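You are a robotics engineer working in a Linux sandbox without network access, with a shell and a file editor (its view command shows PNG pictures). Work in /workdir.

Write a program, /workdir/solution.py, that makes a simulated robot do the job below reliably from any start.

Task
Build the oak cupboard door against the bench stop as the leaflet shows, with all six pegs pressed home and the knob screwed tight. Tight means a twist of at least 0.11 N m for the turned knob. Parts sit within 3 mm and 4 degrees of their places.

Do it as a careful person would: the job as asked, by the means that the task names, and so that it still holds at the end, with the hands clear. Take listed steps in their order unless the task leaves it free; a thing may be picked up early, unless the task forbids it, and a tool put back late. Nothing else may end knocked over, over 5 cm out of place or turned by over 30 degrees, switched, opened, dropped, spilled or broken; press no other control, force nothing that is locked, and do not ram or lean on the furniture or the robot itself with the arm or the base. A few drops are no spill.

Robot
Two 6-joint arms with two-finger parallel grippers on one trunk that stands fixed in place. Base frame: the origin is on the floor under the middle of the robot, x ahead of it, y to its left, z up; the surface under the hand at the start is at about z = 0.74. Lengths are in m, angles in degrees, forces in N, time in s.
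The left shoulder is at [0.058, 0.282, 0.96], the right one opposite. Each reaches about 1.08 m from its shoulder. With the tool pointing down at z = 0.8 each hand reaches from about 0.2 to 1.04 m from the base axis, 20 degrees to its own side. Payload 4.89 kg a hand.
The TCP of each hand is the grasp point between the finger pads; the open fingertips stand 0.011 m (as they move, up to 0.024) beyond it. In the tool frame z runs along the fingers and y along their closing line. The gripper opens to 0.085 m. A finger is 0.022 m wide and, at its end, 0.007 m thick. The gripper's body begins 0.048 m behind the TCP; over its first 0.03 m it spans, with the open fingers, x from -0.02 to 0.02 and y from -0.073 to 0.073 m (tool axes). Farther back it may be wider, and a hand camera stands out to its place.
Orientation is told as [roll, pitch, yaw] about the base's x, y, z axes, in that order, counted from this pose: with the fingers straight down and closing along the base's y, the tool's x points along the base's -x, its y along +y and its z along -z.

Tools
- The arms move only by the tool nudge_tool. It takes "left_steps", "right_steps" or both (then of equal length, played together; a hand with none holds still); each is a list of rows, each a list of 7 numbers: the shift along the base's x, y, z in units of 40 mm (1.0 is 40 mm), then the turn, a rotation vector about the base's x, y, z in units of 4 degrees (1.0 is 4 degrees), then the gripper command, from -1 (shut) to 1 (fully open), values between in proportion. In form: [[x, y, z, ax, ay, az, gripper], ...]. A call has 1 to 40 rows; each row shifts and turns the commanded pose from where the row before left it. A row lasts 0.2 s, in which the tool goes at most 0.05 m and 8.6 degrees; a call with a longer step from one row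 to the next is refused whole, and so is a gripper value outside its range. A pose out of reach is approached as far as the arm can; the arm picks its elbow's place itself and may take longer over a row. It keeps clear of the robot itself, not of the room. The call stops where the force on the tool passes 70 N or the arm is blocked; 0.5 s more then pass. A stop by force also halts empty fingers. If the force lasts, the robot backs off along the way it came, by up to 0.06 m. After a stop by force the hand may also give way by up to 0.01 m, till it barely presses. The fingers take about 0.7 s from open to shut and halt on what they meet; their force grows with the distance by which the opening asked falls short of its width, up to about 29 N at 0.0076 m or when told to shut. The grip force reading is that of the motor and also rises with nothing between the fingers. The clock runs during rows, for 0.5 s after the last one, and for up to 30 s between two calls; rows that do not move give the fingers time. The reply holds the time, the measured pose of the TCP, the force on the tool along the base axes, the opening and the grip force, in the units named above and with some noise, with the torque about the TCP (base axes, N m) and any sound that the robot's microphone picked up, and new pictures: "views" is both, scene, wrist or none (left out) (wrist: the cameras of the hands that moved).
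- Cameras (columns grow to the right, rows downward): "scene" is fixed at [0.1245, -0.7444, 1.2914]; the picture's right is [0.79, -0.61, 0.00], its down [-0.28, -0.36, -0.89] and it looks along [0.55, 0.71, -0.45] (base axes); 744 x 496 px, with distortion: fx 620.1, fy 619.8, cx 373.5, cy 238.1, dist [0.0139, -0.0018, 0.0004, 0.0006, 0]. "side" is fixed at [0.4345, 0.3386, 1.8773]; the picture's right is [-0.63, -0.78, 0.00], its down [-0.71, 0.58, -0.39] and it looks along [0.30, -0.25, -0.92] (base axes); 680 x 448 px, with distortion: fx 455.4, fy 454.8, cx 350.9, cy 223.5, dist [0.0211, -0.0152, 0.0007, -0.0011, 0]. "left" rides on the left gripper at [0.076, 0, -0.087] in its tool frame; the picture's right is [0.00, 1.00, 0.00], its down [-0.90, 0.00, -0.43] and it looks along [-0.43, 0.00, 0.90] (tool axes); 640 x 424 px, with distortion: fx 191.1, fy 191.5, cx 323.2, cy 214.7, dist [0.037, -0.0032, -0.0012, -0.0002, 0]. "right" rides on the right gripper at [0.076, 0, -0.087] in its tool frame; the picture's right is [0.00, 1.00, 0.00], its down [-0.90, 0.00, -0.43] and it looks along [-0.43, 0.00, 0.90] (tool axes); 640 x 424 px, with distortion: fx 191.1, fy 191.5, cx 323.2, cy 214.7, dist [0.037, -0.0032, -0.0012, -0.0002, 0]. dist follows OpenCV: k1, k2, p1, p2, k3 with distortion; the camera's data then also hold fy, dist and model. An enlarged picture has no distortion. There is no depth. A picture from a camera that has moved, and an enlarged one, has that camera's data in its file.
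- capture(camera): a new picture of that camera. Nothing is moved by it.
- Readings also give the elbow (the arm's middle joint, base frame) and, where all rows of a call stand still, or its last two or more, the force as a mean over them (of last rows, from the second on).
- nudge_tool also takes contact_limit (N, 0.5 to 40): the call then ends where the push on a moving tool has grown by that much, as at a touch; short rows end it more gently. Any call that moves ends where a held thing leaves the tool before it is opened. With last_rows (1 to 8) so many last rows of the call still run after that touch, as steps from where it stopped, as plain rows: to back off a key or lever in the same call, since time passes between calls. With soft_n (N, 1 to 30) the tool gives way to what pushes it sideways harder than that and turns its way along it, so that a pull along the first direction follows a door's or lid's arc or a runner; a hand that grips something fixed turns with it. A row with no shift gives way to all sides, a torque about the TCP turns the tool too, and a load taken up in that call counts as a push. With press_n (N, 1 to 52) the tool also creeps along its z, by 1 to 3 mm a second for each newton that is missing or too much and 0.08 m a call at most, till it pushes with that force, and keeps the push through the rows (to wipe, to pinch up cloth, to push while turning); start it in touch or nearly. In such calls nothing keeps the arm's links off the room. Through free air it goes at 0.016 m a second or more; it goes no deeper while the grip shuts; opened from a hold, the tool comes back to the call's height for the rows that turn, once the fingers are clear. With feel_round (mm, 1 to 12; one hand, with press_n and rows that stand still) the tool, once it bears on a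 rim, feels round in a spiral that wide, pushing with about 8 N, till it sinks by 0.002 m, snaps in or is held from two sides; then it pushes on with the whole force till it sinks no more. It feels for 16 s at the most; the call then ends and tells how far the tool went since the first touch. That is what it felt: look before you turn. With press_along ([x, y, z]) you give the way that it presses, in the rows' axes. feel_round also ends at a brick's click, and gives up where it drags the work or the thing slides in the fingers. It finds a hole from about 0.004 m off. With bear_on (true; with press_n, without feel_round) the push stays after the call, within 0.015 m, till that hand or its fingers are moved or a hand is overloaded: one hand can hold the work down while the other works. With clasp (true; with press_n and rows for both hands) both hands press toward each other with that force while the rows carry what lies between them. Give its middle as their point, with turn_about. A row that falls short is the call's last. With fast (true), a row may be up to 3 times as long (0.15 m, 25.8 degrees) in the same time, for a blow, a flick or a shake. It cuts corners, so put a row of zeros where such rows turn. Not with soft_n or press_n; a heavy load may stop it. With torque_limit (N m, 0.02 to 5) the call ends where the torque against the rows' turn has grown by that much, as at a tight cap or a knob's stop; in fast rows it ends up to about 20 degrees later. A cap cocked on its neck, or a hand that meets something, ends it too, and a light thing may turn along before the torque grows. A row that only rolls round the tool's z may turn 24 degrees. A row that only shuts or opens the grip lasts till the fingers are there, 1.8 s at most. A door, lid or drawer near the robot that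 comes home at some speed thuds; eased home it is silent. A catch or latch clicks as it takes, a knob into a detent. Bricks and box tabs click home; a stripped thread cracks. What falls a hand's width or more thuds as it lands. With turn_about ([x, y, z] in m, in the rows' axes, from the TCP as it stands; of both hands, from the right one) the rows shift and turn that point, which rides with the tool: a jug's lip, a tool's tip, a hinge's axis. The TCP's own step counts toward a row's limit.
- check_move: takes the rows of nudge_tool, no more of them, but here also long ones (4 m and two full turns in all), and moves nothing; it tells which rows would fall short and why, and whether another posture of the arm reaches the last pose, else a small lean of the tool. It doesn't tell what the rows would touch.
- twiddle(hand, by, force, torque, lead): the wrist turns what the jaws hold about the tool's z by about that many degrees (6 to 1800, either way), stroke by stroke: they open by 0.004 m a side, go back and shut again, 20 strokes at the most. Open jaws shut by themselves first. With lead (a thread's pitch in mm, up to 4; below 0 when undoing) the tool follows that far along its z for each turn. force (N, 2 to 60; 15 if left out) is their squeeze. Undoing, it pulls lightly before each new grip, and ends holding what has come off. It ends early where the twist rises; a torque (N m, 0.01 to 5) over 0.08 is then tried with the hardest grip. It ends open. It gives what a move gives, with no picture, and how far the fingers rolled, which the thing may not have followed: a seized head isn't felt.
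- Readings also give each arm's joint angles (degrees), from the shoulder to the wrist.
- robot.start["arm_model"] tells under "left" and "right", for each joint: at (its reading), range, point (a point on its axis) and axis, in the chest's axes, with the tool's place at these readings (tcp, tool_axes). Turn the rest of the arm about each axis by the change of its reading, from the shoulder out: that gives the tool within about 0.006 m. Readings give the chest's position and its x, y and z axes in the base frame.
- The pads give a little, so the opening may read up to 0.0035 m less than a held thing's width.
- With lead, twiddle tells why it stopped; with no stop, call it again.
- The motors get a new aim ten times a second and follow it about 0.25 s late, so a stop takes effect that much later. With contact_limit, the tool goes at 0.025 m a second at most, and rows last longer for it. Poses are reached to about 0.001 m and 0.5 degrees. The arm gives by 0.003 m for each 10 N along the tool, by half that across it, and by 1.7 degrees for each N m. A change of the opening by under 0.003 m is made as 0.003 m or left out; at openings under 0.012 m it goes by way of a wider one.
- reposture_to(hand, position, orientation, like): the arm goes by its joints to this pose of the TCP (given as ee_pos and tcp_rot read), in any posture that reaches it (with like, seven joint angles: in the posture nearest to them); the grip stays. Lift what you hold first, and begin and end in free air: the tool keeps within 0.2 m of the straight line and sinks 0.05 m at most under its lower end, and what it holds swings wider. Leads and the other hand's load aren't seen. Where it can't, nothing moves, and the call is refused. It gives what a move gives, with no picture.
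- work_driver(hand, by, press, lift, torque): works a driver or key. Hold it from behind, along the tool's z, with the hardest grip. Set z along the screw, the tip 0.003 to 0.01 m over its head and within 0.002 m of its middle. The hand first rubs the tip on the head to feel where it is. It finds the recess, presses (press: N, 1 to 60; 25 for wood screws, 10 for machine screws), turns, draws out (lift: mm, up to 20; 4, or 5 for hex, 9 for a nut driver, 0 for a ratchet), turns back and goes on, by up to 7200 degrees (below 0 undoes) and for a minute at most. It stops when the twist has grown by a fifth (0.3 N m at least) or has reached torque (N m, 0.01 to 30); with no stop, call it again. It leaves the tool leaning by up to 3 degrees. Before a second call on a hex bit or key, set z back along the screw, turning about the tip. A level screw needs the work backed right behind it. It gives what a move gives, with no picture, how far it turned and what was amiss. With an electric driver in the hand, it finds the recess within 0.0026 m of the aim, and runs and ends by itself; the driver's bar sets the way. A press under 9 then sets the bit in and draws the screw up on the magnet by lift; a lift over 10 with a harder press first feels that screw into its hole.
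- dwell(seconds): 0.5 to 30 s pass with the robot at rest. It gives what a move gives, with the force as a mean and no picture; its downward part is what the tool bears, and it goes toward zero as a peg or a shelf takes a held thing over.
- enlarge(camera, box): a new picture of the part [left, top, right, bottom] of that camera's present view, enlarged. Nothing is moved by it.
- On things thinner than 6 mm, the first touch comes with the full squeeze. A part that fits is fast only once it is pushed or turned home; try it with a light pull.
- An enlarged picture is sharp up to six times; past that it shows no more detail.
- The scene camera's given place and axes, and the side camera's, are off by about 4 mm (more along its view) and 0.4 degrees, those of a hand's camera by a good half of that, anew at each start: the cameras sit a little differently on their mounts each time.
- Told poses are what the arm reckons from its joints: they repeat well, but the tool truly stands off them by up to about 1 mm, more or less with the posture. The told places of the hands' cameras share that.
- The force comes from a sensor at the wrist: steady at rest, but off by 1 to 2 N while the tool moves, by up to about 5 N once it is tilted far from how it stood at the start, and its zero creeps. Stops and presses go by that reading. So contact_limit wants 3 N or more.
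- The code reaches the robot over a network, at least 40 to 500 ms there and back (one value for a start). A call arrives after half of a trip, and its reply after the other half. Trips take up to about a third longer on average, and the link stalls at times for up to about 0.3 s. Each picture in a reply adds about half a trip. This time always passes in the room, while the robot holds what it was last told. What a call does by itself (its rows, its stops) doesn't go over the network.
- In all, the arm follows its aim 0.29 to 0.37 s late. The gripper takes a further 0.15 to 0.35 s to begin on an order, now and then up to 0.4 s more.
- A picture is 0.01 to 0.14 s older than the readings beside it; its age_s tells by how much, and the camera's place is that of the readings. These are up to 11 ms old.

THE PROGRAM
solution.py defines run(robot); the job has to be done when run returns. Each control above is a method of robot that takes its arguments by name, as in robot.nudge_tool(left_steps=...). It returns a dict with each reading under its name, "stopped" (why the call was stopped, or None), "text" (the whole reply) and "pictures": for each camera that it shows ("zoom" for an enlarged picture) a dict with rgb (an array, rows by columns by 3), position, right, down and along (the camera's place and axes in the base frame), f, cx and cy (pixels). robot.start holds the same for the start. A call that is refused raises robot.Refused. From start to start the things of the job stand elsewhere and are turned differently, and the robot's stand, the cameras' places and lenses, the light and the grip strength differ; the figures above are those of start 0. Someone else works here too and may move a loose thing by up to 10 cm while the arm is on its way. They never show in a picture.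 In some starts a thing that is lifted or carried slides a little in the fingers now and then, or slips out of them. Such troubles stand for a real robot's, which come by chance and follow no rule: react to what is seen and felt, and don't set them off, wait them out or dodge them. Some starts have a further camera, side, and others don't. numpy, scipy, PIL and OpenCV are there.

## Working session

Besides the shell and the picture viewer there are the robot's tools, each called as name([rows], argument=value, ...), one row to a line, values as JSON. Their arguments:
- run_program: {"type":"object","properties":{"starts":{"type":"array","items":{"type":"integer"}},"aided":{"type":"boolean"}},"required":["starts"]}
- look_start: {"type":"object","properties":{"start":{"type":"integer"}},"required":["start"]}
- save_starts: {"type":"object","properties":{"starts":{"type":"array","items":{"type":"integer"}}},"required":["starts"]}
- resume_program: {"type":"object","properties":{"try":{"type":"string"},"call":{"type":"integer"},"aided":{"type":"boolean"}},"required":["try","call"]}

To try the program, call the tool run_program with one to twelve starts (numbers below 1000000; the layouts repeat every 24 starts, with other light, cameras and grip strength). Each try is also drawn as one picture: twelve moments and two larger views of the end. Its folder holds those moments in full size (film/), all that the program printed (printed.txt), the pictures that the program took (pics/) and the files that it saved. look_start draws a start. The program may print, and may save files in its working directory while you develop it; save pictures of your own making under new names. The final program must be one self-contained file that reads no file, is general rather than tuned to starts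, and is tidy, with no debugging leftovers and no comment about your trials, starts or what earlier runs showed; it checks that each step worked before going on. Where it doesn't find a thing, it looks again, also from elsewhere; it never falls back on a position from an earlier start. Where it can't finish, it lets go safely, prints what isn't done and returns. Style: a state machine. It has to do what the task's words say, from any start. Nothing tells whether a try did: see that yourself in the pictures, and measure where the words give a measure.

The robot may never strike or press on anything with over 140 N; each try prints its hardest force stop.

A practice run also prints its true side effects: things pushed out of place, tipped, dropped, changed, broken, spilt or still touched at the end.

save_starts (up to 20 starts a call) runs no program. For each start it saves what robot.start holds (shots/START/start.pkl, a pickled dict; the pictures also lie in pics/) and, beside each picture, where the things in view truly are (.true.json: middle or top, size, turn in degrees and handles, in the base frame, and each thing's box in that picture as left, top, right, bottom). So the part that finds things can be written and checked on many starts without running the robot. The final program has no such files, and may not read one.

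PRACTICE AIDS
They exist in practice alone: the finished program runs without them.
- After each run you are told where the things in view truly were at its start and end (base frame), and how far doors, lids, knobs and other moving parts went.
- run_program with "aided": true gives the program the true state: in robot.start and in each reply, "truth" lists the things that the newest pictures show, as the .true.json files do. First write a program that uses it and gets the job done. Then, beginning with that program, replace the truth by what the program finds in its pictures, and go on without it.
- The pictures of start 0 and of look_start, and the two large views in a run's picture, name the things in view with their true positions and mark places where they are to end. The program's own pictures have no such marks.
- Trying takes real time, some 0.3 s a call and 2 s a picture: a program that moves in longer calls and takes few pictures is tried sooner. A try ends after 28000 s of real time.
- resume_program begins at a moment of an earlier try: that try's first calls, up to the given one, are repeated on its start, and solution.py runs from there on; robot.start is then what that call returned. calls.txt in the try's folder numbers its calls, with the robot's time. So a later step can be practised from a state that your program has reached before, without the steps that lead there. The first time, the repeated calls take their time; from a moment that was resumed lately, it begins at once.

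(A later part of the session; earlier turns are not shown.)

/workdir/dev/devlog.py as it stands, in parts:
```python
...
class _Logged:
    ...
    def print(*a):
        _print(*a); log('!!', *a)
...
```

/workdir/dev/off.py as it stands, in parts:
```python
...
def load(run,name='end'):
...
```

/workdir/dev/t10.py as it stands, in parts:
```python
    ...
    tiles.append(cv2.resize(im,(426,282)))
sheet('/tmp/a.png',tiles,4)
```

```bash
cd /workdir/dev; sed -n 1,200p f_skills.py
```

```text
# ------------------------------------------------------------------ what the hands do
class Eyes:
    """Getting about, and looking."""

    def __init__(self, robot, scene, planner):
        self.robot, self.scene, self.planner, self.hands = robot, scene, planner, planner.hands
        self.holding = None                 # the grip, while a hand holds a part
        self.last_aim = None                # the hand and the aim of the latest errand

    def go(self, hand, aim, gap=FULL_GAP):
        """Parks the other hand and takes this one, with what it holds, to the aim."""
        self.park(*(other for other in self.hands if other is not hand))
        if self.holding:
            grip = self.holding
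            hand.travel(self.planner.route(hand, aim, grip.width, grip.part, grip.held), 0.0)
        else:
            hand.travel(self.planner.route(hand, aim, gap), gap)

    def park(self, *hands):
        for hand in hands:
            if not hand.parked:
                hand.travel(self.planner.route(hand, hand.parking, min(hand.opening, FULL_GAP)), FULL_GAP)

    def move_both(self, aims):
        rows = [hand.rows([aim], 0.22) for hand, aim in zip(self.hands, aims)]
        rows = [r + hand.still(max(map(len, rows)) + 2 - len(r)) for hand, r in zip(self.hands, rows)]
        reply = self.robot.nudge_tool(left_steps=rows[0], right_steps=rows[1], views="none")
        if any([hand.note(reply, r) for hand, r in zip(self.hands, rows)]):
            raise Trouble(reply["stopped"])

    def survey(self, shift):
        """Pictures of the whole bench from above the leaflet's height; the shift varies the viewpoints."""
        rows, views = [(0.6, 1.0, 0), (0.77, 1.0, 0), (0.89, 1.04, 12)], []
        for hand in self.hands:
            hand.opening = FULL_GAP
        for ys, order in (((0.14, -0.45), rows), ((0.45, -0.14), rows[::-1])):
            for x, z, tilt in order:
                self.move_both([Aim((x - abs(shift) / 2, y + shift, z), 0, tilt) for y in ys])
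                views += [hand.enlarge((140, 0, 500, 238)) for hand in self.hands]
        self.move_both([hand.parking for hand in self.hands])
        return Survey(self.scene, views)

    def view_from(self, eyes, targets, yaw=None, hands=None):
        """Takes a camera to the first of the eyes that it can reach; gives its hand, or None."""
        for eye in eyes:
            hand, aim = self.planner.viewpoint(eye, targets, yaw, hands)
            if hand:
                self.last_aim = hand, aim
                self.go(hand, aim)
                return hand
        return None

    def view_door(self, x, y, hands=None):
        """A picture of the door, with its hinge stile, from above a point of it."""
        targets = apply(self.scene.door, [(x, y, THICK), (WIDTH, y, THICK)])
        eyes = [targets[0] + (-back, 0, 0.2) for back in (0, 0.03, -0.04, 0.06, -0.08, 0.1, 0.15)]
        hand = self.view_from(eyes, targets, yaw_of(self.scene.door), hands)
        if not hand:
            raise Trouble("no hand gets over the door")
        return hand.look(apply(self.scene.door, cloud((min(x, 0) - 0.1, -0.16, 0), (0.05, 0.16, THICK), math.inf)))

    def calibrate(self, hand, stile):
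        """Views the stile with the wrist turned and tilted in several ways."""
        aims, blocks = [], self.scene.blocks()
        for way in range(0, 360, 90):
            stations = [(0.17, 0, 0.11), (0.25, -25, 0.06), (0.18, 20, 0.17)]
            for height, tilt, back in stations[:2] if way % 180 else stations:
                eye = apply(stile.pose, (-back * heading(way)[0], 0, height))
                aim = hand.aim_for(Aim.placing(CAMERA_ON_TOOL[:3, 3], eye, yaw_of(stile.pose) + way, tilt).pose)
                if hand.slack(aim) > 0 and self.planner.room(hand, aim, FULL_GAP, blocks) > 0.01:
                    aims.append(aim)
        views = []
        for aim in sorted(aims, key=lambda a: round(a.yaw)):
            self.go(hand, aim)
            views.append(hand.look_at(stile))
        hand.mount, hand.offset = np.zeros(6), np.zeros(3)
        fits = [(calibrate(hand, views, stile.shape, stile.pose @ flat(0, 0, flip, 0)), hand.mount)
                for flip in (0, 180) if len(views) >= 4]
        fit, hand.mount = max(fits, key=lambda pair: pair[0].share("hole"), default=(None, np.zeros(6)))
        if not fit or min(fit.share("hole"), fit.share("left", "right")) < 0.6:
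            hand.mount = np.zeros(6)
            raise Trouble(f"the {hand.name} camera could not be calibrated")
        hand.offset[2] = BENCH - fit.pose[2, 3]
        stile.pose = flat(*fit.pose[:2, 3], yaw_of(fit.pose))

    def locate_hinge(self, hand):
        """Where this hand sees the hinge stile."""
        hinge = self.scene.hinge
        fit = Fit([self.view_door(WIDTH / 2, 0.04 * hand.side, [hand])], hinge.shape, hinge.pose, 0.008)
        if fit.share() < 0.45:
            raise Trouble("the hinge stile is not where it was")
        return fit.pose

    def measure(self, hand, part):
        """Corrects the part's pose by a close look."""
        view = hand.look_at(part)
        fit = Fit([view], part.shown, part.pose, 0.006, part.freedom)
        redness = np.median(sample(view.redness, view.project(apply(fit.pose, part.shown.core))[None]))
        marks = max(map(fit.share, ("front", "back", "hole", "head")))
        least = 0.55 if isinstance(part.shape, Oak) and not part.askew else 0.45
        if redness < part.shape.least_redness or min(fit.share(), marks) < least:
            self.scene.doubted.append(part.centre)
            raise Trouble(f"the {part.kind} is not where it was")
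        part.pose = fit.pose

    def sees_groove(self, rail, side):
        """Whether that side of the rail has a groove: going down its face, a dark slot is
        followed by a lit lip. None if no camera gets a view of it."""
        eyes = [apply(rail.pose, (along, side * out, up))
                for out, up in ((0.13, 0.175), (0.11, 0.19), (0.17, 0.22)) for along in (0, -0.06, 0.06)]
        hand = self.view_from(eyes, apply(rail.pose, [(0, 0, THICK)]))
        if not hand:
            return None
        view = hand.look_at(rail)
        if Fit([view], rail.shape, rail.pose, 0.004).share() < 0.4:
            raise Trouble("the rail is not where it was")
        along, height = np.meshgrid(np.arange(-0.05, 0.05, 0.001), np.arange(0.03, -0.008, -0.0005))
        face = apply(rail.pose, np.dstack([along, np.full_like(along, side * WIDTH / 2), height]))
        strips = np.median(sample(view.red, view.project(face)).reshape(len(face), 10, -1), 2)
        rises = []
        for profile in strips.T:
            top = np.argmax(profile[:32] - profile[3:35]) + 2
            below = profile[top + 8:top + 34]
            darkest = np.minimum.accumulate(below)
            rises.append(((below - darkest) / (below + darkest + 10)).max())
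        return bool(np.median(rises) > 0.1)

    def inspect(self, part, seat):
        """Measures the door from above, and counts the part as fitted if it lies in its seat."""
        scene = self.scene
        view = self.view_door(seat[0] - 0.025 * (part.kind == "rail"), 0.4 * seat[1])
        scene.refit([view])
        hidden_ends, lengthwise = part.kind == "board", part.kind != "rail"
        fit = Fit([view], scene.uncovered(part), part.pose, 0.004,
                  (0.01, 0.01 * (not hidden_ends), 0, 0, 0, 5), scene.door[:3, :3])
        x, y, yaw = scene.in_door(fit.pose)
        if max(fit.share("left"), fit.share("right")) < 0.5:
            raise Trouble(f"the {part.kind} was not seen in the door")
        part.pose = fit.pose
        if (abs(x - seat[0]) > HOME_WITHIN or abs(y - seat[1]) > 0.003 * (1 + lengthwise)
                or abs(wrap(yaw - seat[2])) > 2.5):
            raise Trouble(f"the {part.kind} is not home")
        part.fitted = True


class Hands(Eyes):
    """Handling the parts; each skill raises Trouble when its check fails."""

    def reach(self, grip):
        """Brings the open fingers round the part, after a closer look at it."""
        hand, part = grip.hand, grip.part
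        self.last_aim = hand, grip.aim
        there = hand.aim.near(grip.aim, 0.008, 6) and hand.opening > grip.width + 0.005
        if not there:
            self.go(hand, grip.aim.raised(HOVER), grip.gap)
        self.measure(hand, part)
        aim = Aim.of(part.pose @ inverse(grip.held), grip.aim.yaw)
        if not aim.near(grip.aim, 0.012, 10):
            raise Trouble(f"the {part.kind} has moved")
        on_floor = part.kind == "peg" and abs(part.pose[2, 0]) < 0.8
        path = [aim.raised(HOVER - 0.01)] * (not there) + [aim.raised(-0.003 * on_floor)]
        touched = hand.feel(*path, limit=4)
        short = hand.aim.point[2] - aim.point[2]
        if touched and short > (0.007 if part.askew else 0.003):
            raise Trouble(f"something is in the way of the fingers at the {part.kind}")
        if on_floor:
            rise = (short + 0.001) * touched
            part.pose = frame(rise * UP) @ part.pose
            hand.move(aim.raised(rise), still=2)

    def take(self, grip):
        """Grips the part; gives the grip as it turned out."""
        hand, part = grip.hand, grip.part
        self.reach(grip)
        hand.set_gap(0.0)
        if abs(hand.gap - grip.width) > 0.003:
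            hand.set_gap(grip.gap)
            raise Trouble(f"the fingers missed the {part.kind}")
        x, _, z = apply(inverse(hand.pose), part.centre)
        self.holding = grip._replace(held=frame((x, grip.held[1, 3], z), grip.held[:3, :3]))
        return self.holding

    def release(self):
        grip, self.holding = self.holding, None
        grip.part.pose = grip.hand.pose @ grip.held
        grip.hand.set_gap(grip.gap)

    def fetch(self, carry, hover):
        """Takes the part to a little above its goal; gives the aim that brings it there."""
        grip = self.take(carry.grip)
        aim = Aim.of(carry.goal @ inverse(grip.held), carry.aim.yaw)
        self.go(grip.hand, aim.raised(hover))
        self.last_aim = grip.hand, aim
        if grip.hand.gap < grip.width - 0.006:
            raise Trouble(f"the {grip.part.kind} has slipped out")
        return aim

    def lay(self, carry):
```

```bash
cd /workdir; cat > /tmp/m.py <<'EOF'
import sys,cv2,numpy as np
r=sys.argv[1]; W=int(sys.argv[2]); cols=int(sys.argv[3]); tiles=[]
for n in sys.argv[4:]:
    im=cv2.imread(f'/workdir/runs/{r}/pics/{int(n):03d}_zoom.png'); h,w=im.shape[:2]
    t=cv2.resize(im,(W,int(W*h/w)),interpolation=cv2.INTER_AREA); t=np.clip(t*1.3,0,255).astype(np.uint8)
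    cv2.putText(t,n,(4,16),0,0.55,(0,255,255),2); tiles.append(t)
H=max(t.shape[0] for t in tiles); tiles=[np.pad(t,((0,H-t.shape[0]),(0,0),(0,0))) for t in tiles]
tiles+=[np.zeros_like(tiles[0])]*(-len(tiles)%cols)
cv2.imwrite('/tmp/a.png',np.vstack([np.hstack(tiles[i:i+cols]) for i in range(0,len(tiles),cols)]))
EOF
python3 /tmp/m.py 043_start500062 480 4 529 533 552 553 577 578 602 625 650 675 700 724; sed -n 228,432p dev/f_skills.py
```

```text
        if (peg.centre - before) @ unit(stroke.shift) < 0.002:
            raise Trouble("the peg does not roll")

    def shove(self, part, stroke):
        """Pushes a part into the open; where it ends has to be seen anew."""
        self.last_aim = stroke.hand, stroke.aim
        self.go(stroke.hand, stroke.aim.raised(0.03), 0.0)
        if not stroke.hand.feel(stroke.aim, limit=4):
            stroke.hand.feel(stroke.end, limit=8)
            stroke.hand.move(stroke.hand.aim.moved(-0.006 * unit(stroke.shift)), speed=0.05)
            part.pose = frame(stroke.shift) @ part.pose
        raise Trouble(f"the {part.kind} was pushed aside and has to be looked for")

    def let_go(self):
        """Puts down what is held, on free bench if it is in the air, and parks both hands."""
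        grip = self.holding
        if grip and grip.hand.gap > 0.006:
            hand, part = grip.hand, grip.part
            part.pose = hand.pose @ grip.held
            if part.points[:, 2].min() > BENCH + 0.003:
                aim = self.planner.put_down(grip._replace(aim=hand.aim))
                if aim:
                    self.go(hand, aim.raised(0.03))
                hand.feel(hand.aim.raised(-0.1), limit=4)
            self.release()
        self.holding = None
        self.park(*self.hands)

    def slide(self, part, seat, entry, end):
        """Slides the part along its lane to x = end, feeling for the opening that it meets at x = entry."""
        scene, (_, y, yaw) = self.scene, seat
        grips = [grip for grip in self.planner.grips(part) if part.kind == "rail" or abs(grip.aim.tilt) < 5]
        carry = self.planner.carry(grips, [scene.on_door(end, y, yaw)])
        if not carry:
            raise Trouble(f"no hand can slide the {part.kind}")
        grip = self.take(carry.grip)
        hand, x = grip.hand, scene.in_door(part.pose)[0]

        def aim(depth, aside):
            return Aim.of(scene.on_door(depth, y + aside, yaw) @ inverse(grip.held), carry.aim.yaw).raised(0.0003)

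        for aside in (0, 0.0015, -0.0015, 0.003, -0.003):
            if x < entry + 0.005:
                hand.move(aim(min(x, entry - 0.004), aside), speed=0.04, still=2)
            hand.feel(aim(end + 0.004 * (end == seat[0]), aside), limit=10)
            x = scene.in_door(hand.pose @ grip.held)[0]
            if x > entry + 0.005:
                break
        self.release()
        part.pose = flat(*part.centre[:2], yaw_of(part.pose))
        if x <= entry + 0.005:
            raise Trouble(f"the {part.kind} does not enter")

    def push(self, part, seat, gap):
        """Pushes the part towards the stop with the edges of both fingers, until it bears."""
        scene, x = self.scene, self.scene.in_door(part.pose)[0]
        edge, travel = (-FINGER_WIDE / 2, 0, finger_tip(gap)), seat[0] - x
        face = apply(scene.door, (seat[0] - WIDTH / 2, seat[1], 0.004))
        options = [(Aim.placing(edge, face + FINGER_WIDE * heading(tilt)[1] * UP, yaw_of(scene.door), tilt).pose,
                    0.004 * tilt) for tilt in (0, 15, 25)]
        hand, home = self.planner.choose(options, gap, part)
        if not hand:
            raise Trouble(f"no hand can push the {part.kind}")
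        self.last_aim, ahead = (hand, home), scene.door[:3, 0]
        behind = home.moved(-(travel + 0.007) * ahead)
        self.go(hand, behind.raised(0.03), gap)
        if hand.feel(behind, limit=4):
            raise Trouble(f"something is in the way behind the {part.kind}")
        for force in (12, 30):
            hand.feel(home.moved(0.0012 * force * ahead), limit=force)
            short = (home.point - hand.aim.point) @ ahead
            if short < 0.0012:
                break
        part.pose = frame((travel - short) * ahead) @ part.pose
        hand.move(hand.aim.moved(-0.004 * ahead), speed=0.05, still=0)

    def push_along(self, stile, side, beyond):
        """Pushes the closing stile by its end on that side until it is level with the hinge stile."""
        door = self.scene.door
        ahead = -side * door[:3, 1]
        end = apply(door, (STILE_SEAT[0], side * (STILE_LEN / 2 - beyond), 0.008))
        edges = {bearing(-way * ahead): (way * FINGER_WIDE / 2, 0, finger_tip(0.0)) for way in (-1, 1)}
        options = [(Aim.placing(edge, end, yaw, 0, lean).pose, 0.004 * abs(lean))
                   for yaw, edge in edges.items() for lean in (0, -15, 15)]
        hand, home = self.planner.choose(options, 0.0, stile)
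        if not hand:
            raise Trouble("no hand gets at the end of the stile")
        self.last_aim, behind = (hand, home), home.moved(-0.014 * ahead)
        self.go(hand, behind.raised(0.03), 0.0)
        if hand.feel(behind, limit=4):
            raise Trouble("something is in the way at the end of the stile")
        hand.feel(home, limit=15)
        hand.move(behind, speed=0.05, still=0)

    def straighten(self, rail, y):
        """Pinches a pegged rail's free tenon, which brings it to y."""
        point, yaw = apply(self.scene.door, (-RAIL_BODY - 0.018, y, 0.003)), yaw_of(self.scene.door)
        hand, aim = self.planner.choose([(Aim.touching(point, TENON_WIDE, yaw, 0).pose, 0)], 0.036, rail)
        if not hand:
            raise Trouble("no hand can straighten the rail")
        self.go(hand, aim.raised(0.03), 0.036)
        if hand.feel(aim, limit=4):
            raise Trouble("something is in the way at the tenon")
        hand.set_gap(0.0)
        hand.set_gap(0.036)

    def hover_over(self, carry, stile, height, most_turn):
        """Brings a peg or the knob over its goal on the stile; gives the aim for that goal. The
        arm's errors change with its posture, so both are measured from the very posture of the work."""
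        aim = self.fetch(carry, height)
        hand, part = self.holding.hand, self.holding.part
        part.pose = hand.pose @ self.holding.held
        view, axes = hand.look_at(part), hand.pose[:3, :3]
        fits = [Fit([view], IN_HAND[part.kind], nudged(part.pose, np.array([0, 0, 0, 0, twist, 0]), axes),
                    0.005, IN_FINGERS, axes) for twist in (0, 10, -10)]
        held = max(fits, key=lambda fit: fit.share() + 0.08 * (fit is fits[0]))
        slid = np.subtract(*(apply(pose, (part.shape.foot, 0, 0)) for pose in (held.pose, part.pose)))
        turned = math.degrees(math.acos(min(held.pose[:3, 0] @ part.pose[:3, 0], 1)))
        if held.share() < 0.6 or turned > most_turn or length(slid) > 0.007:
            raise Trouble(f"the {part.kind} has slid in the fingers")
        seen = Fit([hand.look_at(stile)], stile.shape, stile.pose, 0.004, (0.003, 0.003, 0.002, 0, 0, 0.5))
        if seen.share() < 0.45:
            raise Trouble("the stile is not where it was")
        # One picture tells little of small errors, so these are followed only in part.
        slid[:2] *= 1 if length(slid[:2]) > 0.004 else 0.3
        goal = carry.goal[:3, 3]
        error = np.clip((apply(seen.pose @ inverse(stile.pose), goal) - goal) * (0.5, 0.5, 0), -0.001, 0.001)
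        self.holding = self.holding._replace(held=inverse(hand.pose) @ frame(slid - error) @ part.pose)
        return aim.moved(error - slid)

    @staticmethod
    def find_way_in(hand, aim, enough, step):
        """Lowers a held thing to the aim, and then at spots round it, until it gets within enough of
        the aim's height, or nearly so and clearly deeper than at the other spots."""
        def probe(along, across):
            shifted = aim.moved(step * (along * heading(aim.yaw) + across * heading(aim.yaw + 90)))
            hand.move(shifted.raised(0.009), speed=0.05, still=2)
            hand.feel(shifted, limit=4)
            return hand.aim.point[2] - aim.point[2]

        heights = {}
        for spot in sorted(itertools.product(range(-3, 4), range(-2, 3)), key=lambda s: math.hypot(*s))[:23]:
            heights[spot] = probe(*spot)
            deep = np.clip(np.median(list(heights.values())) - 0.0015, enough, enough + 0.001)
            lowest = min(heights, key=heights.get)
            if lowest != spot and heights[lowest] < deep:
                heights[lowest] = probe(*lowest)
            if heights[lowest] < deep:
                return
        raise Trouble("the way in was not found")

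    def stand_peg(self, carry, stile, depth):
        """Stands a peg in its hole, about that deep."""
        hand = carry.grip.hand
        aim = self.hover_over(carry, stile, depth + 0.012, 9)
        self.find_way_in(hand, aim.raised(depth - 0.006), 0.0025, 0.0018)
        try:
            hand.feel(Aim((*hand.aim.point[:2], aim.point[2]), *aim.angles), limit=18)
        finally:                            # it sticks in its hole, and would lift the door
            self.release()

    def touch_crown(self, part, point):
        """Lowers the shut fingertips onto a peg or the knob, whose crown belongs at the point."""
        options = [(Aim.touching(point, 0.0, yaw, tilt).pose, 0.01 * tilt)
                   for yaw in range(0, 360, 20) for tilt in (0, 15, 30)]
        hand, home = self.planner.choose(options, 0.0, part)
        if not hand:
            raise Trouble(f"no hand gets over the {part.kind}")
        self.last_aim = hand, home
        self.go(hand, home.raised(0.028), 0.0)
        if not hand.feel(home.raised(-0.007), limit=4) or not -0.003 < hand.aim.point[2] - home.point[2] < 0.017:
            self.scene.doubted.append(part.centre)
            raise Trouble(f"the {part.kind} does not stand in its place")
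        return hand, home

    def press_peg(self, peg, hole):
        """Presses the peg home; its snap and the height of its crown tell that it is."""
        hand, home = self.touch_crown(peg, (*hole[:2], PEG_HOME))
        # The arm gives, so the depth of the aim sets the force; it gives outwards too, which is made up for.
        inwards = unit((hand.base - home.point) * (1, 1, 0))
        for beyond in (0.009, 0.014, 0.018, 0.022, 0.026):
            pressed = home.raised(-beyond).moved(0.18 * beyond * inwards)
            hand.play(hand.rows([pressed], 0.012) + hand.still(2), contact_limit=35)
            proud, snapped = hand.aim.point[2] - home.point[2], hand.heard_snap
            if snapped or (proud < 0.001 and beyond > 0.015):
                break
        hand.move(home.raised(0.035), speed=0.1)
        peg.pose = upright((*hole[:2], PEG_HOME + proud + peg.shape.crown))
        if abs(proud) > (0.003 if snapped else 0.0016):
            raise Trouble("the peg does not go home")
        peg.fitted = True

    def start_knob(self, carry, stile):
        """Sets the knob on its stud and gives it a first turn."""
        hand, knob = carry.grip.hand, carry.grip.part
        aim = self.hover_over(carry, stile, 0.02, 5)
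        self.find_way_in(hand, aim.raised(0.003), 0.0044, 0.0012)
        pressed = hand.aim.raised(-0.002)
        try:
            hand.play(hand.rows([pressed, Aim(pressed.point, pressed.yaw - FIRST_TURN)], 0.1), torque_limit=0.15)
        finally:                            # once it may be on its thread, it must not be carried off
            self.release()
        knob.pose = upright(knob.centre)

    def tighten(self, knob):
```

View /tmp/a.png

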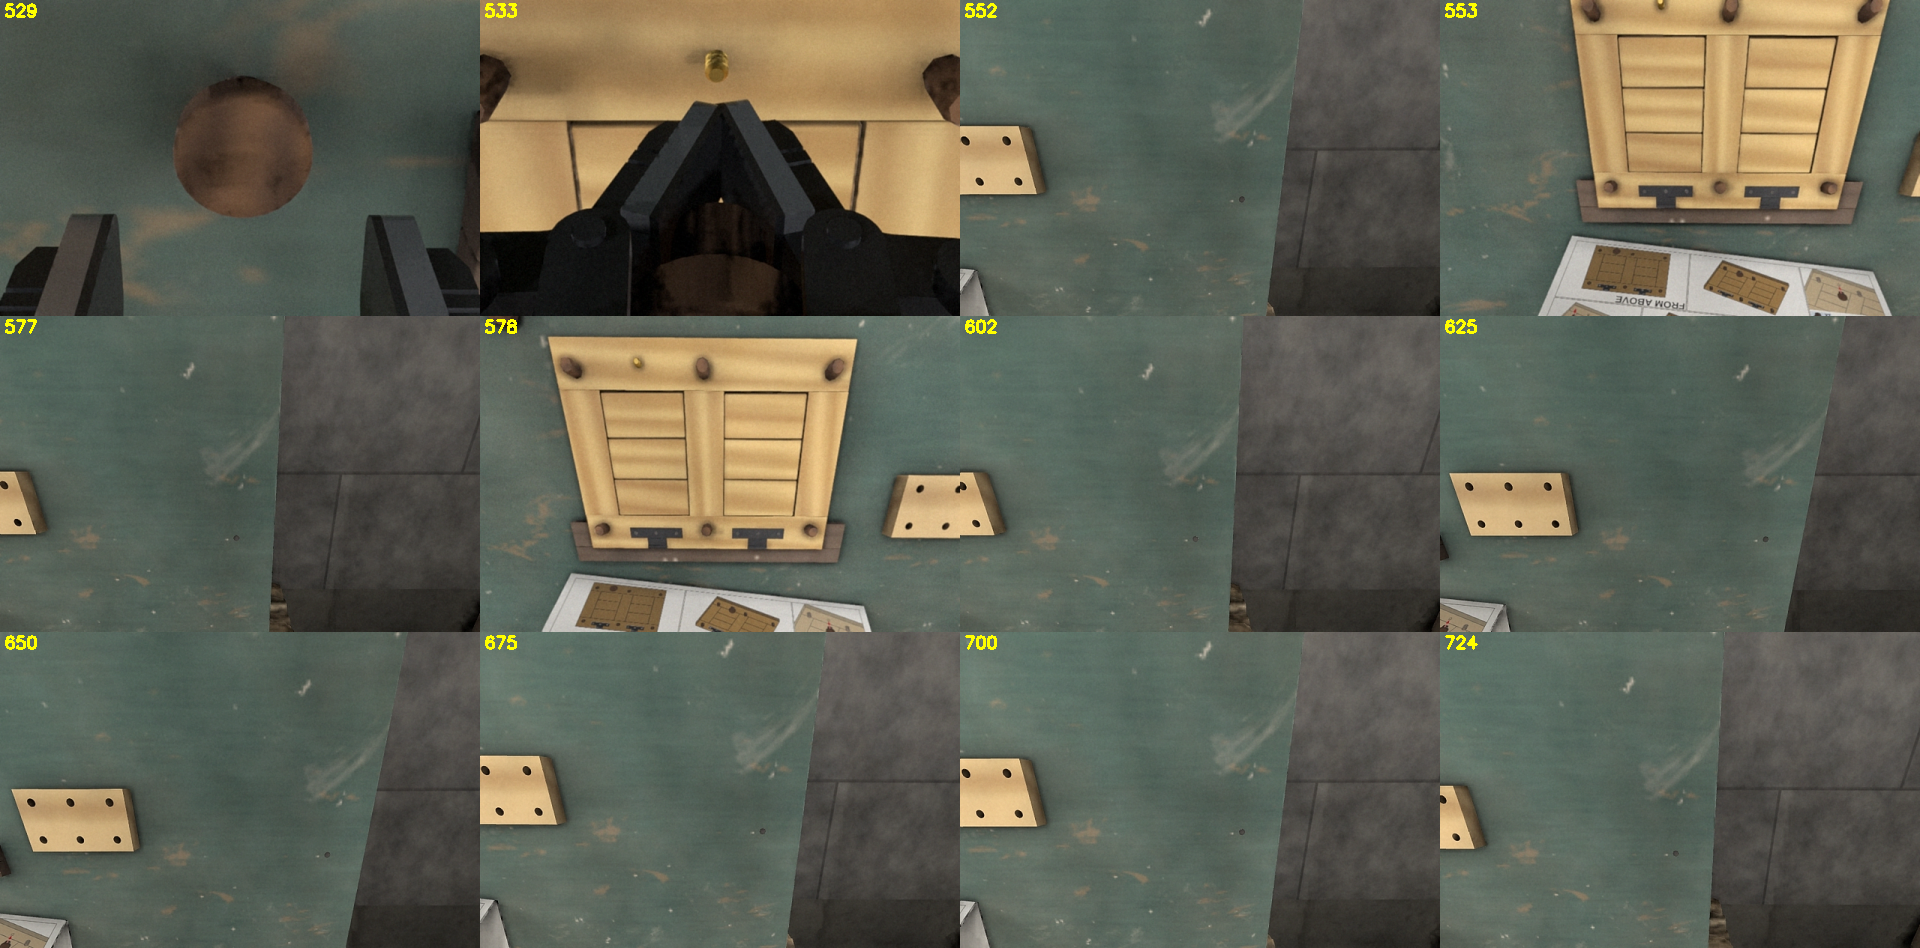

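```bash
cd /workdir; python3 /tmp/m.py 043_start500062 400 4 539 540 543 544 546 547 549 550 552 553 555 556; cat > /tmp/j.py <<'EOF'
import json
for n in (529,533):
    print(json.load(open(f'/workdir/runs/043_start500062/pics/{n}_zoom.json')))
EOF
python3 /tmp/j.py | cut -c1-500
```

```text
{'position': [0.6469, -0.3233, 0.9076], 'right': [-0.0009, 1.0, 0.002], 'down': [0.9031, -0.0001, 0.4295], 'along': [0.4295, 0.0022, -0.9031], 'f': 1093.4, 'cx': 318.1, 'cy': 163.7, 'age_s': 0.042}
{'position': [0.4959, -0.164, 0.9039], 'right': [-0.0003, 1.0, 0.0018], 'down': [0.9031, -0.0004, 0.4293], 'along': [0.4293, 0.0019, -0.9031], 'f': 804.2, 'cx': 314.5, 'cy': 40.9, 'age_s': 0.037}
```

View /tmp/a.png

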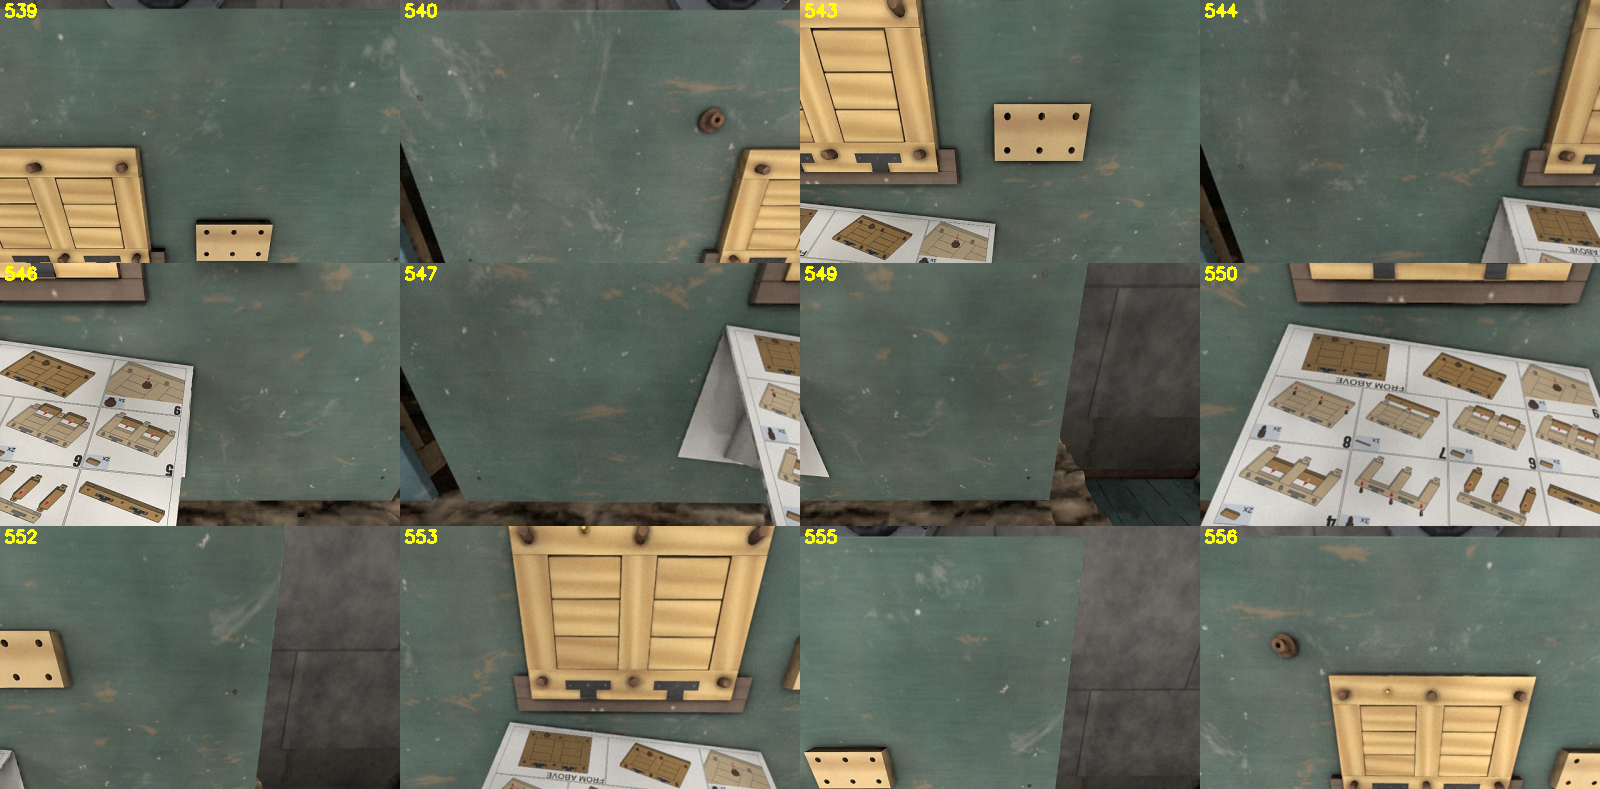

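```bash
cd /workdir/dev; grep -n "knob" a_base.py b_view.py c_arm.py d_scene.py; sed -n 330,460p d_scene.py; cat restore.py; grep -n "class Turned" -A48 b_view.py a_base.py | cut -d- -f3- | head -70
```

```text
a_base.py:22:KIT = {"stile": 2, "rack": 1, "rail": 3, "board": 6, "knob": 1, "peg": 6}
a_base.py:32:STUD_AT = -0.0625           # the knob's stud, along the closing stile
a_base.py:41:FIRST_TURN = 140            # how far the knob is turned before the fingers first open
a_base.py:94:    """The frame of a peg or the knob that stands on its foot."""
b_view.py:46:        """About 150 on the walnut of pegs and knob, 100 on oak and 0 on the bench."""
b_view.py:164:    """The shape of a peg or the knob: its x runs from the middle of its head to its foot."""
b_view.py:230:    "knob": Turned(**KNOB_PROFILE),
b_view.py:233:IN_HAND = {"peg": Turned("shade", **PEG_PROFILE), "knob": Turned("shade", **KNOB_PROFILE)}
d_scene.py:47:        """Whether it is a peg or the knob with its foot down."""
d_scene.py:76:def knob_seat(stile):
d_scene.py:77:    """Where the middle of the knob's head belongs."""
d_scene.py:78:    return apply(stile.pose, (STUD_AT, 0, THICK + SHAPES["knob"].foot))
d_scene.py:124:        """The pegs and the knob that might stand in the rack, in the stiles' holes or on the stud."""
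d_scene.py:127:        studs = [knob_seat(self.closing) + 0.003 * UP] if self.closing else []
d_scene.py:128:        return [Part("peg", upright(hole)) for hole in holes] + [Part("knob", upright(stud)) for stud in studs]
d_scene.py:316:            yield Part("knob", upright((*middle, BENCH + SHAPES["knob"].foot)))
            axes = Rotation.from_euler("ZYX", tries[:, 2:], degrees=True).as_matrix()
            origins = np.c_[tries[:, :2], np.zeros(len(tries))]
            body = origins[:, None] + shape.points[::3] @ axes.transpose(0, 2, 1)
            origins[:, 2] = BENCH + (sample(heights, cells(body)) - body[..., 2]).max(1)
            return origins, axes

        def scores(tries, gap):
            (origins, axes), total = posed(tries), np.zeros(len(tries))
            inner, outer = (origins[:, None] + (rim.points + k * gap * rim.normals) @ axes.transpose(0, 2, 1)
                            for k in (-1, 1))
            for view, image in zip(views, images):
                within, beyond = view.project(inner), view.project(outer)
                step = np.clip(sample(image, within) - sample(image, beyond), -0.1, 0.25)
                total += (step * sample(view.materials[shape.material], within)).mean(1)
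            return total

        count = 30000
        tries = np.c_[self.chance.choice(seeds, count) + self.chance.normal(0, size / 8, (count, 2)),
                      self.chance.uniform(-180, 180, count),
                      self.chance.normal(0, (min(1.1 / size, 18), 2 * scatter[4]), (count, 2))
                      * (self.chance.random((count, 2)) < 0.5)]
        for share in (1, 0.7, 0.5, 0.35, 0.25, 0.15, 0.1):
            best = tries[np.argsort(-scores(tries, max(min(0.006, size / 10) * share, 0.0012)))[:int(300 * share)]]
            tries = np.r_[best, self.chance.choice(best, 4000) + self.chance.normal(0, share * scatter, (4000, 5))]
        return [Part(kind, frame(origin, axes), shape) for origin, axes in zip(*posed(best[::10]))]

    def search(self, kind, lost_at):
        """Looks for a part that stands on end, leans on others or lies on top of them."""
        regions = self.leftovers(SHAPES[kind].material)[:4]
        if lost_at is not None and SHAPES[kind].material == "oak":
            near = (length(GRID - lost_at[:2]) < 0.1) & (self.scene.heights() > 0)
            regions += [GRID[near]] * 3 if near.any() else []
        for seeds in regions:
            guesses = [guess for shape in (SHAPES[kind], ON_EDGE.get(kind)) if shape
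                       for guess in self.hunt(kind, shape, seeds)]
            if isinstance(SHAPES[kind], Turned):
                guesses += [Part(kind, frame((*seeds.mean(0), BENCH + z), turn((0, pitch, 0))))
                            for z, pitch in ((-SHAPES[kind].crown, -90), (SHAPES[kind].foot, 90))]
            if self.accept(guesses, 0.58, 1, reach=0.003, spread=ANY_WAY):
                return True
        return False

    def find_parts(self, material, earlier):
        """Finds the parts that lie squarely on the bench, or where they were before."""
        self.accept([guess for blob in self.leftovers(material) for guess in self.guesses(blob, material)]
                    + [part for part in earlier if part.shape.material == material])

    def find_stiles(self):
        """A first search, before the cameras are calibrated; the hinge stile is the farther one."""
        self.scene.parts = []
        for blob in self.leftovers("oak"):
            self.scene.parts += [guess for guess in self.guesses(blob, "oak") if guess.kind == "stile"][:1]
        if len(self.scene.parts) != 2:
            raise Trouble("the two stiles were not found")
        hinge = max(self.scene.parts, key=lambda part: part.centre[0])
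        hinge.pose, hinge.fitted = flat(*hinge.centre[:2], wrap(yaw_of(hinge.pose) + 90, 180) - 90), True
        self.scene.hinge = hinge

    def find_all(self, lost_at):
        """Replaces the scene's loose parts by those that the pictures show."""
        scene = self.scene
        earlier = [p for p in scene.parts if not p.fitted]
        scene.parts = [p for p in scene.parts if p.fitted]
        scene.refit(self.views_of(apply(scene.door, (-0.04, 0, THICK))))
        self.find_parts("oak", earlier)
        self.accept(scene.in_sockets(), 0.2, reach=0.002)
        self.find_parts("walnut", earlier)
        for kind in KIT:
            while scene.missing()[kind] and self.search(kind, lost_at):
                pass
        for rail, old in itertools.product(scene.loose("rail"), earlier):
            if old.kind == "rail" and length(old.centre - rail.centre) < 0.005 and not rail.askew:
                same_way = rail.pose[:3, 0] @ old.pose[:3, 0]
                if abs(same_way) > 0.99:
                    rail.grooves = {side * round(same_way): seen for side, seen in old.grooves.items()}

def restore(job, run, name):
    d = _pk.load(open(f'/workdir/runs/{run}/{name}.pkl', 'rb')); sc = job.scene
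    for kind, pose, fitted, grooves, shp in d['parts']:
        p = Part(kind, pose, ON_EDGE[kind] if shp else None); p.fitted, p.grooves = fitted, grooves; sc.parts.append(p)
    sc.hinge = max([p for p in sc.parts if p.kind == 'stile' and p.fitted], key=lambda p: p.centre[0])
    sc.stop, sc.bench, sc.sheet, sc.sheet_wide = d['stop'], d['bench'], d['sheet'], d['sheet_wide']
    for h in job.planner.hands:
        h.mount, h.offset, h.bench_tint, h.bench_light, h.opening = d['hands'][h.name]
    job.step = State[d['step']]
b_view.py:163:class Turned:
    """The shape of a peg or the knob: its x runs from the middle of its head to its foot."""
    material, blur, least_redness = "walnut", 0.0009, 110

    def __init__(self, layer="redness", **profiles):
        self.layer = layer
        ways = np.roll([heading(a) for a in range(0, 360, 12)], 1, axis=1)
        self.pieces = {name: np.concatenate([(x, 0, 0) + r * ways for x, r in profile])
                       for name, profile in profiles.items()}
        self.points = np.concatenate(list(self.pieces.values()))[::3]
        self.boxes = [(points.min(0), points.max(0)) for points in self.pieces.values()]
        self.crown, self.foot = self.points[:, 0].min(), self.points[:, 0].max()
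        self.width = 2 * max(r for _, r in profiles["head"])
        self.core = np.linspace((self.crown + 0.004, 0, 0), (self.foot - 0.006, 0, 0), 8)
        self.rim = self.outline(UP)

    def outline(self, eye):
        """The silhouette from the eye."""
        screen = np.linalg.svd(eye[None])[2][1:].T

        def shown(points):
            return (1e3 * (points - eye) @ screen / ((eye - points) @ unit(eye))[:, None]).astype(np.float32)

        hulls = {name: points[cv2.convexHull(shown(points), returnPoints=False)[:, 0]]
                 for name, points in self.pieces.items()}
        parts = []
        for name, hull in hulls.items():
            loop = np.vstack([hull, hull[:1]])
            run = np.r_[0, np.cumsum(length(np.diff(shown(loop), axis=0)))]
            steps = np.linspace(0, run[-1], 60, endpoint=False)
            points = np.stack([np.interp(steps, run, loop[:, k]) for k in range(3)], 1)
            tangents = unit(np.roll(points, -1, 0) - np.roll(points, 1, 0))
            normals = unit(np.cross(tangents, points - eye))
            normals *= np.sign(np.sum(normals * (points - hull.mean(0)), 1))[:, None]
            others = [shown(h) for key, h in hulls.items() if key != name]
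            free = [all(cv2.pointPolygonTest(h, p.tolist(), True) < -6 for h in others) for p in shown(points)]
            parts.append(Outline(points, tangents, normals, name).where(free))
        return sum(parts[1:], parts[0])


def tongues(span, wide, low=THICK - TENON_TOP, high=TENON_TOP):
    return [((-span / 2, -wide / 2, low), (span / 2, wide / 2, high))]


def on_edge(body, span, wide):
    """The shape of a rail or board that stands on a long side."""
    top = (WIDTH + wide) / 2
    return Oak(body, THICK, WIDTH, long_sides(body - 0.004, THICK, WIDTH) + ends(span, 0.006, top),
               tongues(span, 0.007, WIDTH - top, top))
```

```bash
cd /workdir/dev; grep -n "KNOB_PROFILE =" -A4 b_view.py; grep -n "^class View" -A58 b_view.py; grep -n "^class Fit" -A62 b_view.py; grep -n "ANY_WAY\b.*=\|^LEVEL\|^STANDING\|^IN_FINGERS" *.py | head; cat devlog.py | head -70
```

```text
216:KNOB_PROFILE = {"head": [(-0.0093, 0.004), (-0.008, 0.0088), (-0.004, 0.0138), (0.0034, 0.0138), (0.01, 0.0074)],
217-                "stem": [(0.01, 0.0074), (0.02, 0.0074)]}
218-SHAPES = {
219-    # A stile's mortises open to its right side.
220-    "stile": Oak(STILE_LEN, WIDTH, THICK, long_sides(STILE_LEN, step=0.005) + ends(STILE_LEN),
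11:class View:
12-    """A picture of a hand camera; its pose follows that camera's calibration."""
13-
14-    def __init__(self, picture, hand):
15-        self.rgb = np.asarray(picture["rgb"], np.uint8)
16-        self.f = float(picture["f"])
17-        self.centre = np.array([picture["cx"], picture["cy"]], float)
18-        axes = np.stack([picture["right"], picture["down"], picture["along"]], 1)
19-        self.told = frame(picture["position"], Rotation.from_matrix(axes).as_matrix())
20-        self.hand, self.told_tool, self.gap = hand, hand.told_pose, hand.gap
21-
22-    @property
23-    def pose(self):
24-        return frame(self.hand.offset) @ nudged(self.told, self.hand.mount)
25-
26-    @property
27-    def tool(self):
28-        return frame(self.hand.offset) @ self.told_tool
29-
30-    @property
31-    def eye(self):
32-        return self.pose[:3, 3]
33-
34-    @functools.cached_property
35-    def red(self):
36-        return cv2.GaussianBlur(self.rgb[..., 0].astype(np.float32), (0, 0), 0.8)
37-
38-    @functools.cached_property
39-    def tint(self):
40-        """Two measures of colour that shading leaves alone: how purple and how warm."""
41-        r, g, b = cv2.split(np.log(cv2.GaussianBlur(self.rgb.astype(np.float32), (0, 0), 1.0) + 4))
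42-        return np.dstack([r + b - 2 * g, r - b])
43-
44-    @functools.cached_property
45-    def redness(self):
46-        """About 150 on the walnut of pegs and knob, 100 on oak and 0 on the bench."""
47-        return 200 * (self.tint - self.hand.bench_tint).sum(-1)
48-
49-    @functools.cached_property
50-    def shade(self):
51-        """Like redness, but higher where it is dark: walnut in the gripper's shadow has no colour."""
52-        light = cv2.GaussianBlur(self.rgb[..., 1].astype(np.float32), (0, 0), 0.8) / self.hand.bench_light
53-        return np.maximum(self.redness - 70 * np.log(np.maximum(light, 0.5)), 700 * (0.62 - np.maximum(light, 0.3)))
54-
55-    @functools.cached_property
56-    def materials(self):
57-        """Masks of the bench, the lit upper faces of oak, walnut and white paper."""
58-        purple, warm = cv2.split(self.tint - self.hand.bench_tint)
59-        bench = (np.abs(purple) < 0.11) & (np.abs(warm) < 0.2) & (self.red > 20)
60-        light = self.red / np.median(self.red[bench] if bench.any() else self.red)
61-        masks = {"bench": bench,
62-                 "oak": (warm > 0.3) & (purple < 0.16) & (light > 1.55),
63-                 "walnut": (purple > 0.1) & (self.redness > 118) & (light < 1.9) & (self.red > 25),
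64-                 "paper": (purple > 0.11) & (np.abs(warm) < 0.25) & (light > 1.45)}
65-        return {name: mask.astype(np.float32) for name, mask in masks.items()}
66-
67-    def project(self, points):
68-        local = apply(inverse(self.pose), points)
69-        return self.f * local[..., :2] / np.maximum(local[..., 2:], 1e-3) + self.centre
298:class Fit:
299-    """A shape moved onto the edges in the pictures, and how much of it matches there."""
300-
301-    def __init__(self, views, shape, pose, reach=0.005, spread=LEVEL, axes=np.eye(3)):
302-        change = np.zeros(6)
303-        for limit in (reach, reach, max(reach / 2, 0.0015), 0.0015, 0.0015):
304-            found = [Edges(view, shape, nudged(pose, change, axes), limit) for view in views]
305-            if sum(f.good.sum() for f in found) < 10:
306-                break
307-            change = robust_solve(
308-                lambda x: np.concatenate([f.misfit(nudged(pose, x, axes))[f.good] for f in found]),
309-                spread, limit / 2, change)
310-        self.shape, self.pose = shape, nudged(pose, change, axes)
311-        self.names = np.concatenate([f.outline.names for f in found])
312-        self.hit = np.concatenate([
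313-            f.good & (np.abs(f.misfit(self.pose)) < np.maximum(shape.blur, 1.2 / f.stretch)) for f in found])
314-
315-    def share(self, *names):
316-        chosen = np.isin(self.names, names) if names else np.ones(len(self.names), bool)
317-        return float(self.hit[chosen].mean()) if chosen.sum() >= 4 else 0.0
318-
319-
320-def calibrate(hand, views, shape, pose):
321-    """Finds how the hand's camera is mounted, from views of one part; gives that part's fit."""
322-    change = np.r_[hand.mount, np.zeros(6)]
323-
324-    def misfits(x):
325-        hand.mount = x[:6]
326-        return np.concatenate([f.misfit(nudged(pose, x[6:]))[f.good] for f in found])
327-
328-    for reach in (0.009, 0.007, 0.004, 0.002, 0.001):
329-        found = [Edges(view, shape, nudged(pose, change[6:]), reach) for view in views]
330-        change = robust_solve(misfits, (0.005,) * 3 + (0.5,) * 3 + (0.02, 0.02, 0.003, 0, 0, 5), reach / 2, change)
331-        hand.mount = change[:6]
332-    return Fit(views, shape, nudged(pose, change[6:]), 0.0015)
b_view.py:292:LEVEL = (0.01, 0.01, 0, 0, 0, 10)
b_view.py:293:STANDING = (0.01, 0.01, 0, 0, 0, 0)
b_view.py:294:ANY_WAY = (0.005, 0.005, 0.003, 5, 5, 5)
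b_view.py:295:IN_FINGERS = (0.001, 0.0003, 0.001, 1, 10, 1)

# ---- dev only
import pickle as _pk, time as _tm, traceback as _tb, os as _os
class _Logged:
    def __init__(s, robot):
        s._r = robot; s.start = robot.start; s.Refused = robot.Refused; s.n = 0; s.f = open('trace.txt', 'w'); s.t0 = _tm.time()
    def __getattr__(s, name):
        fn = getattr(s._r, name)
        def call(**kw):
            t = _tm.time(); r = fn(**kw); s.n += 1
            o = {k: v for k, v in kw.items() if not k.endswith('_steps') and k != 'views'}
            line = f'#{s.n} {name} {o}'
            for h in ('left', 'right'):
                if h + '_steps' in kw or kw.get('hand') == h:
                    if h + '_steps' in kw:
                        a = np.array(kw[h + '_steps']); line += f' {h[0].upper()} n{len(a)} d{np.round(a[:, :3].sum(0) * 40, 1).tolist()} g{a[-1, 6]:.2f}'
                    line += f" -> {r[h + '_ee_pos']} {r[h + '_tcp_rot']} F{r[h + '_wrist_force']} T{r[h + '_ft_torque']} gap {r[h + '_finger_gap']}"
            if 'time' in r: line += f" t={r['time']}"
            if r.get('stopped'): line += f" STOP {r['stopped']}"
            extra = [l for l in r['text'].split('\n') if not l.startswith(('time', 'left_', 'right_', 'chest', 'left joints', 'right joints', 'stopped in row')) and 'times; it has' not in l and 'stops so far' not in l]
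            if extra: line += ' || ' + ' / '.join(extra)
            s.f.write(line + f' ({_tm.time() - t:.1f}s)\n'); s.f.flush()
            return r
        return call
_run = run
_print = print
_L = [None]
def log(*a):
    _L[0].f.write('>> ' + ' '.join(str(x) for x in a) + '\n'); _L[0].f.flush()
def _show(p):
    return f'({p[0,3]*1000:.1f} {p[1,3]*1000:.1f} {(p[2,3]-BENCH)*1000:.1f} y{yaw_of(p):.1f} p{-math.degrees(math.asin(np.clip(p[2,0],-1,1))):.0f} r{math.degrees(math.asin(np.clip(p[2,1],-1,1))):.0f})'
def _hooks(job_box):
    global print
    def print(*a):
        _print(*a); log('!!', *a)
    enlarge = Hand.enlarge
    def enl(h, part):
        v = enlarge(h, part); v.n = _L[0].n
        _pk.dump(dict(png=cv2.imencode('.jpg', v.rgb, [cv2.IMWRITE_JPEG_QUALITY, 98, cv2.IMWRITE_JPEG_SAMPLING_FACTOR, cv2.IMWRITE_JPEG_SAMPLING_FACTOR_444])[1], f=v.f, centre=v.centre, told=v.told, told_tool=v.told_tool, gap=v.gap, hand=h.name), open(f'v{v.n:04d}.pkl', 'wb'))
        return v
    Hand.enlarge = enl
    init = Fit.__init__; fits = []; quiet = [False]
    def fit(s, views, shape, pose, *a, **k):
        init(s, views, shape, pose, *a, **k)
        if not quiet[0]:
            kind = next((n for D in (SHAPES, IN_HAND, {'peg': PEG_HEAD}) for n, sh in D.items() if sh.points is shape.points), 'edge')
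            fits.append((tuple(v.n for v in views), kind, pose, s.pose))
            log('fit', kind, 'v', views[0].n, _show(s.pose), 'd', np.round((s.pose - pose)[:3, 3] * 1000, 1).tolist(), ' '.join(f'{n[0]}{s.share(n):.2f}' for n in np.unique(s.names)))
    Fit.__init__ = fit
    find_all = Survey.find_all; weigh = Survey.weigh; accept = Survey.accept; sc = []
    def wg(s, part, *a, **k):
        quiet[0] = True
        r = weigh(s, part, *a, **k); quiet[0] = False; part.score = r; return r
    Survey.weigh = wg
    def fa(s, lost):
        job_box[0].dump(f's{s.views[0].n:04d}'); t = _tm.time(); find_all(s, lost)
        log('found', f'{_tm.time()-t:.1f}s', ' '.join(f'{p.kind}{_show(p.pose)}{getattr(p,"score",0):.2f}' for p in s.scene.parts if not p.fitted), 'missing', dict(s.scene.missing()))
    Survey.find_all = fa
    def dump(job, name):
        sc = job.scene; shp = lambda p: None if p.shape is SHAPES[p.kind] else 'edge'
        _pk.dump(dict(parts=[(p.kind, p.pose, p.fitted, p.grooves, shp(p)) for p in sc.parts], stop=sc.stop, bench=sc.bench, sheet=sc.sheet, sheet_wide=sc.sheet_wide, lost_at=job.lost_at, step=job.step.name,
                      views=[v.n for v in job.pictures.views] if job.pictures else [], fits=fits,
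                      hands={h.name: (h.mount, h.offset, h.bench_tint, h.bench_light, h.opening) for h in job.planner.hands}), open(name + '.pkl', 'wb'))
    Job.dump = dump
    for st in State:
        name = st.name.lower()
        if hasattr(Job, name):
            def wrapped(job, fn=getattr(Job, name), name=name):
                job_box[0] = job
                log('STATE', name, f'real {_tm.time() - _L[0].t0:.0f}')
```

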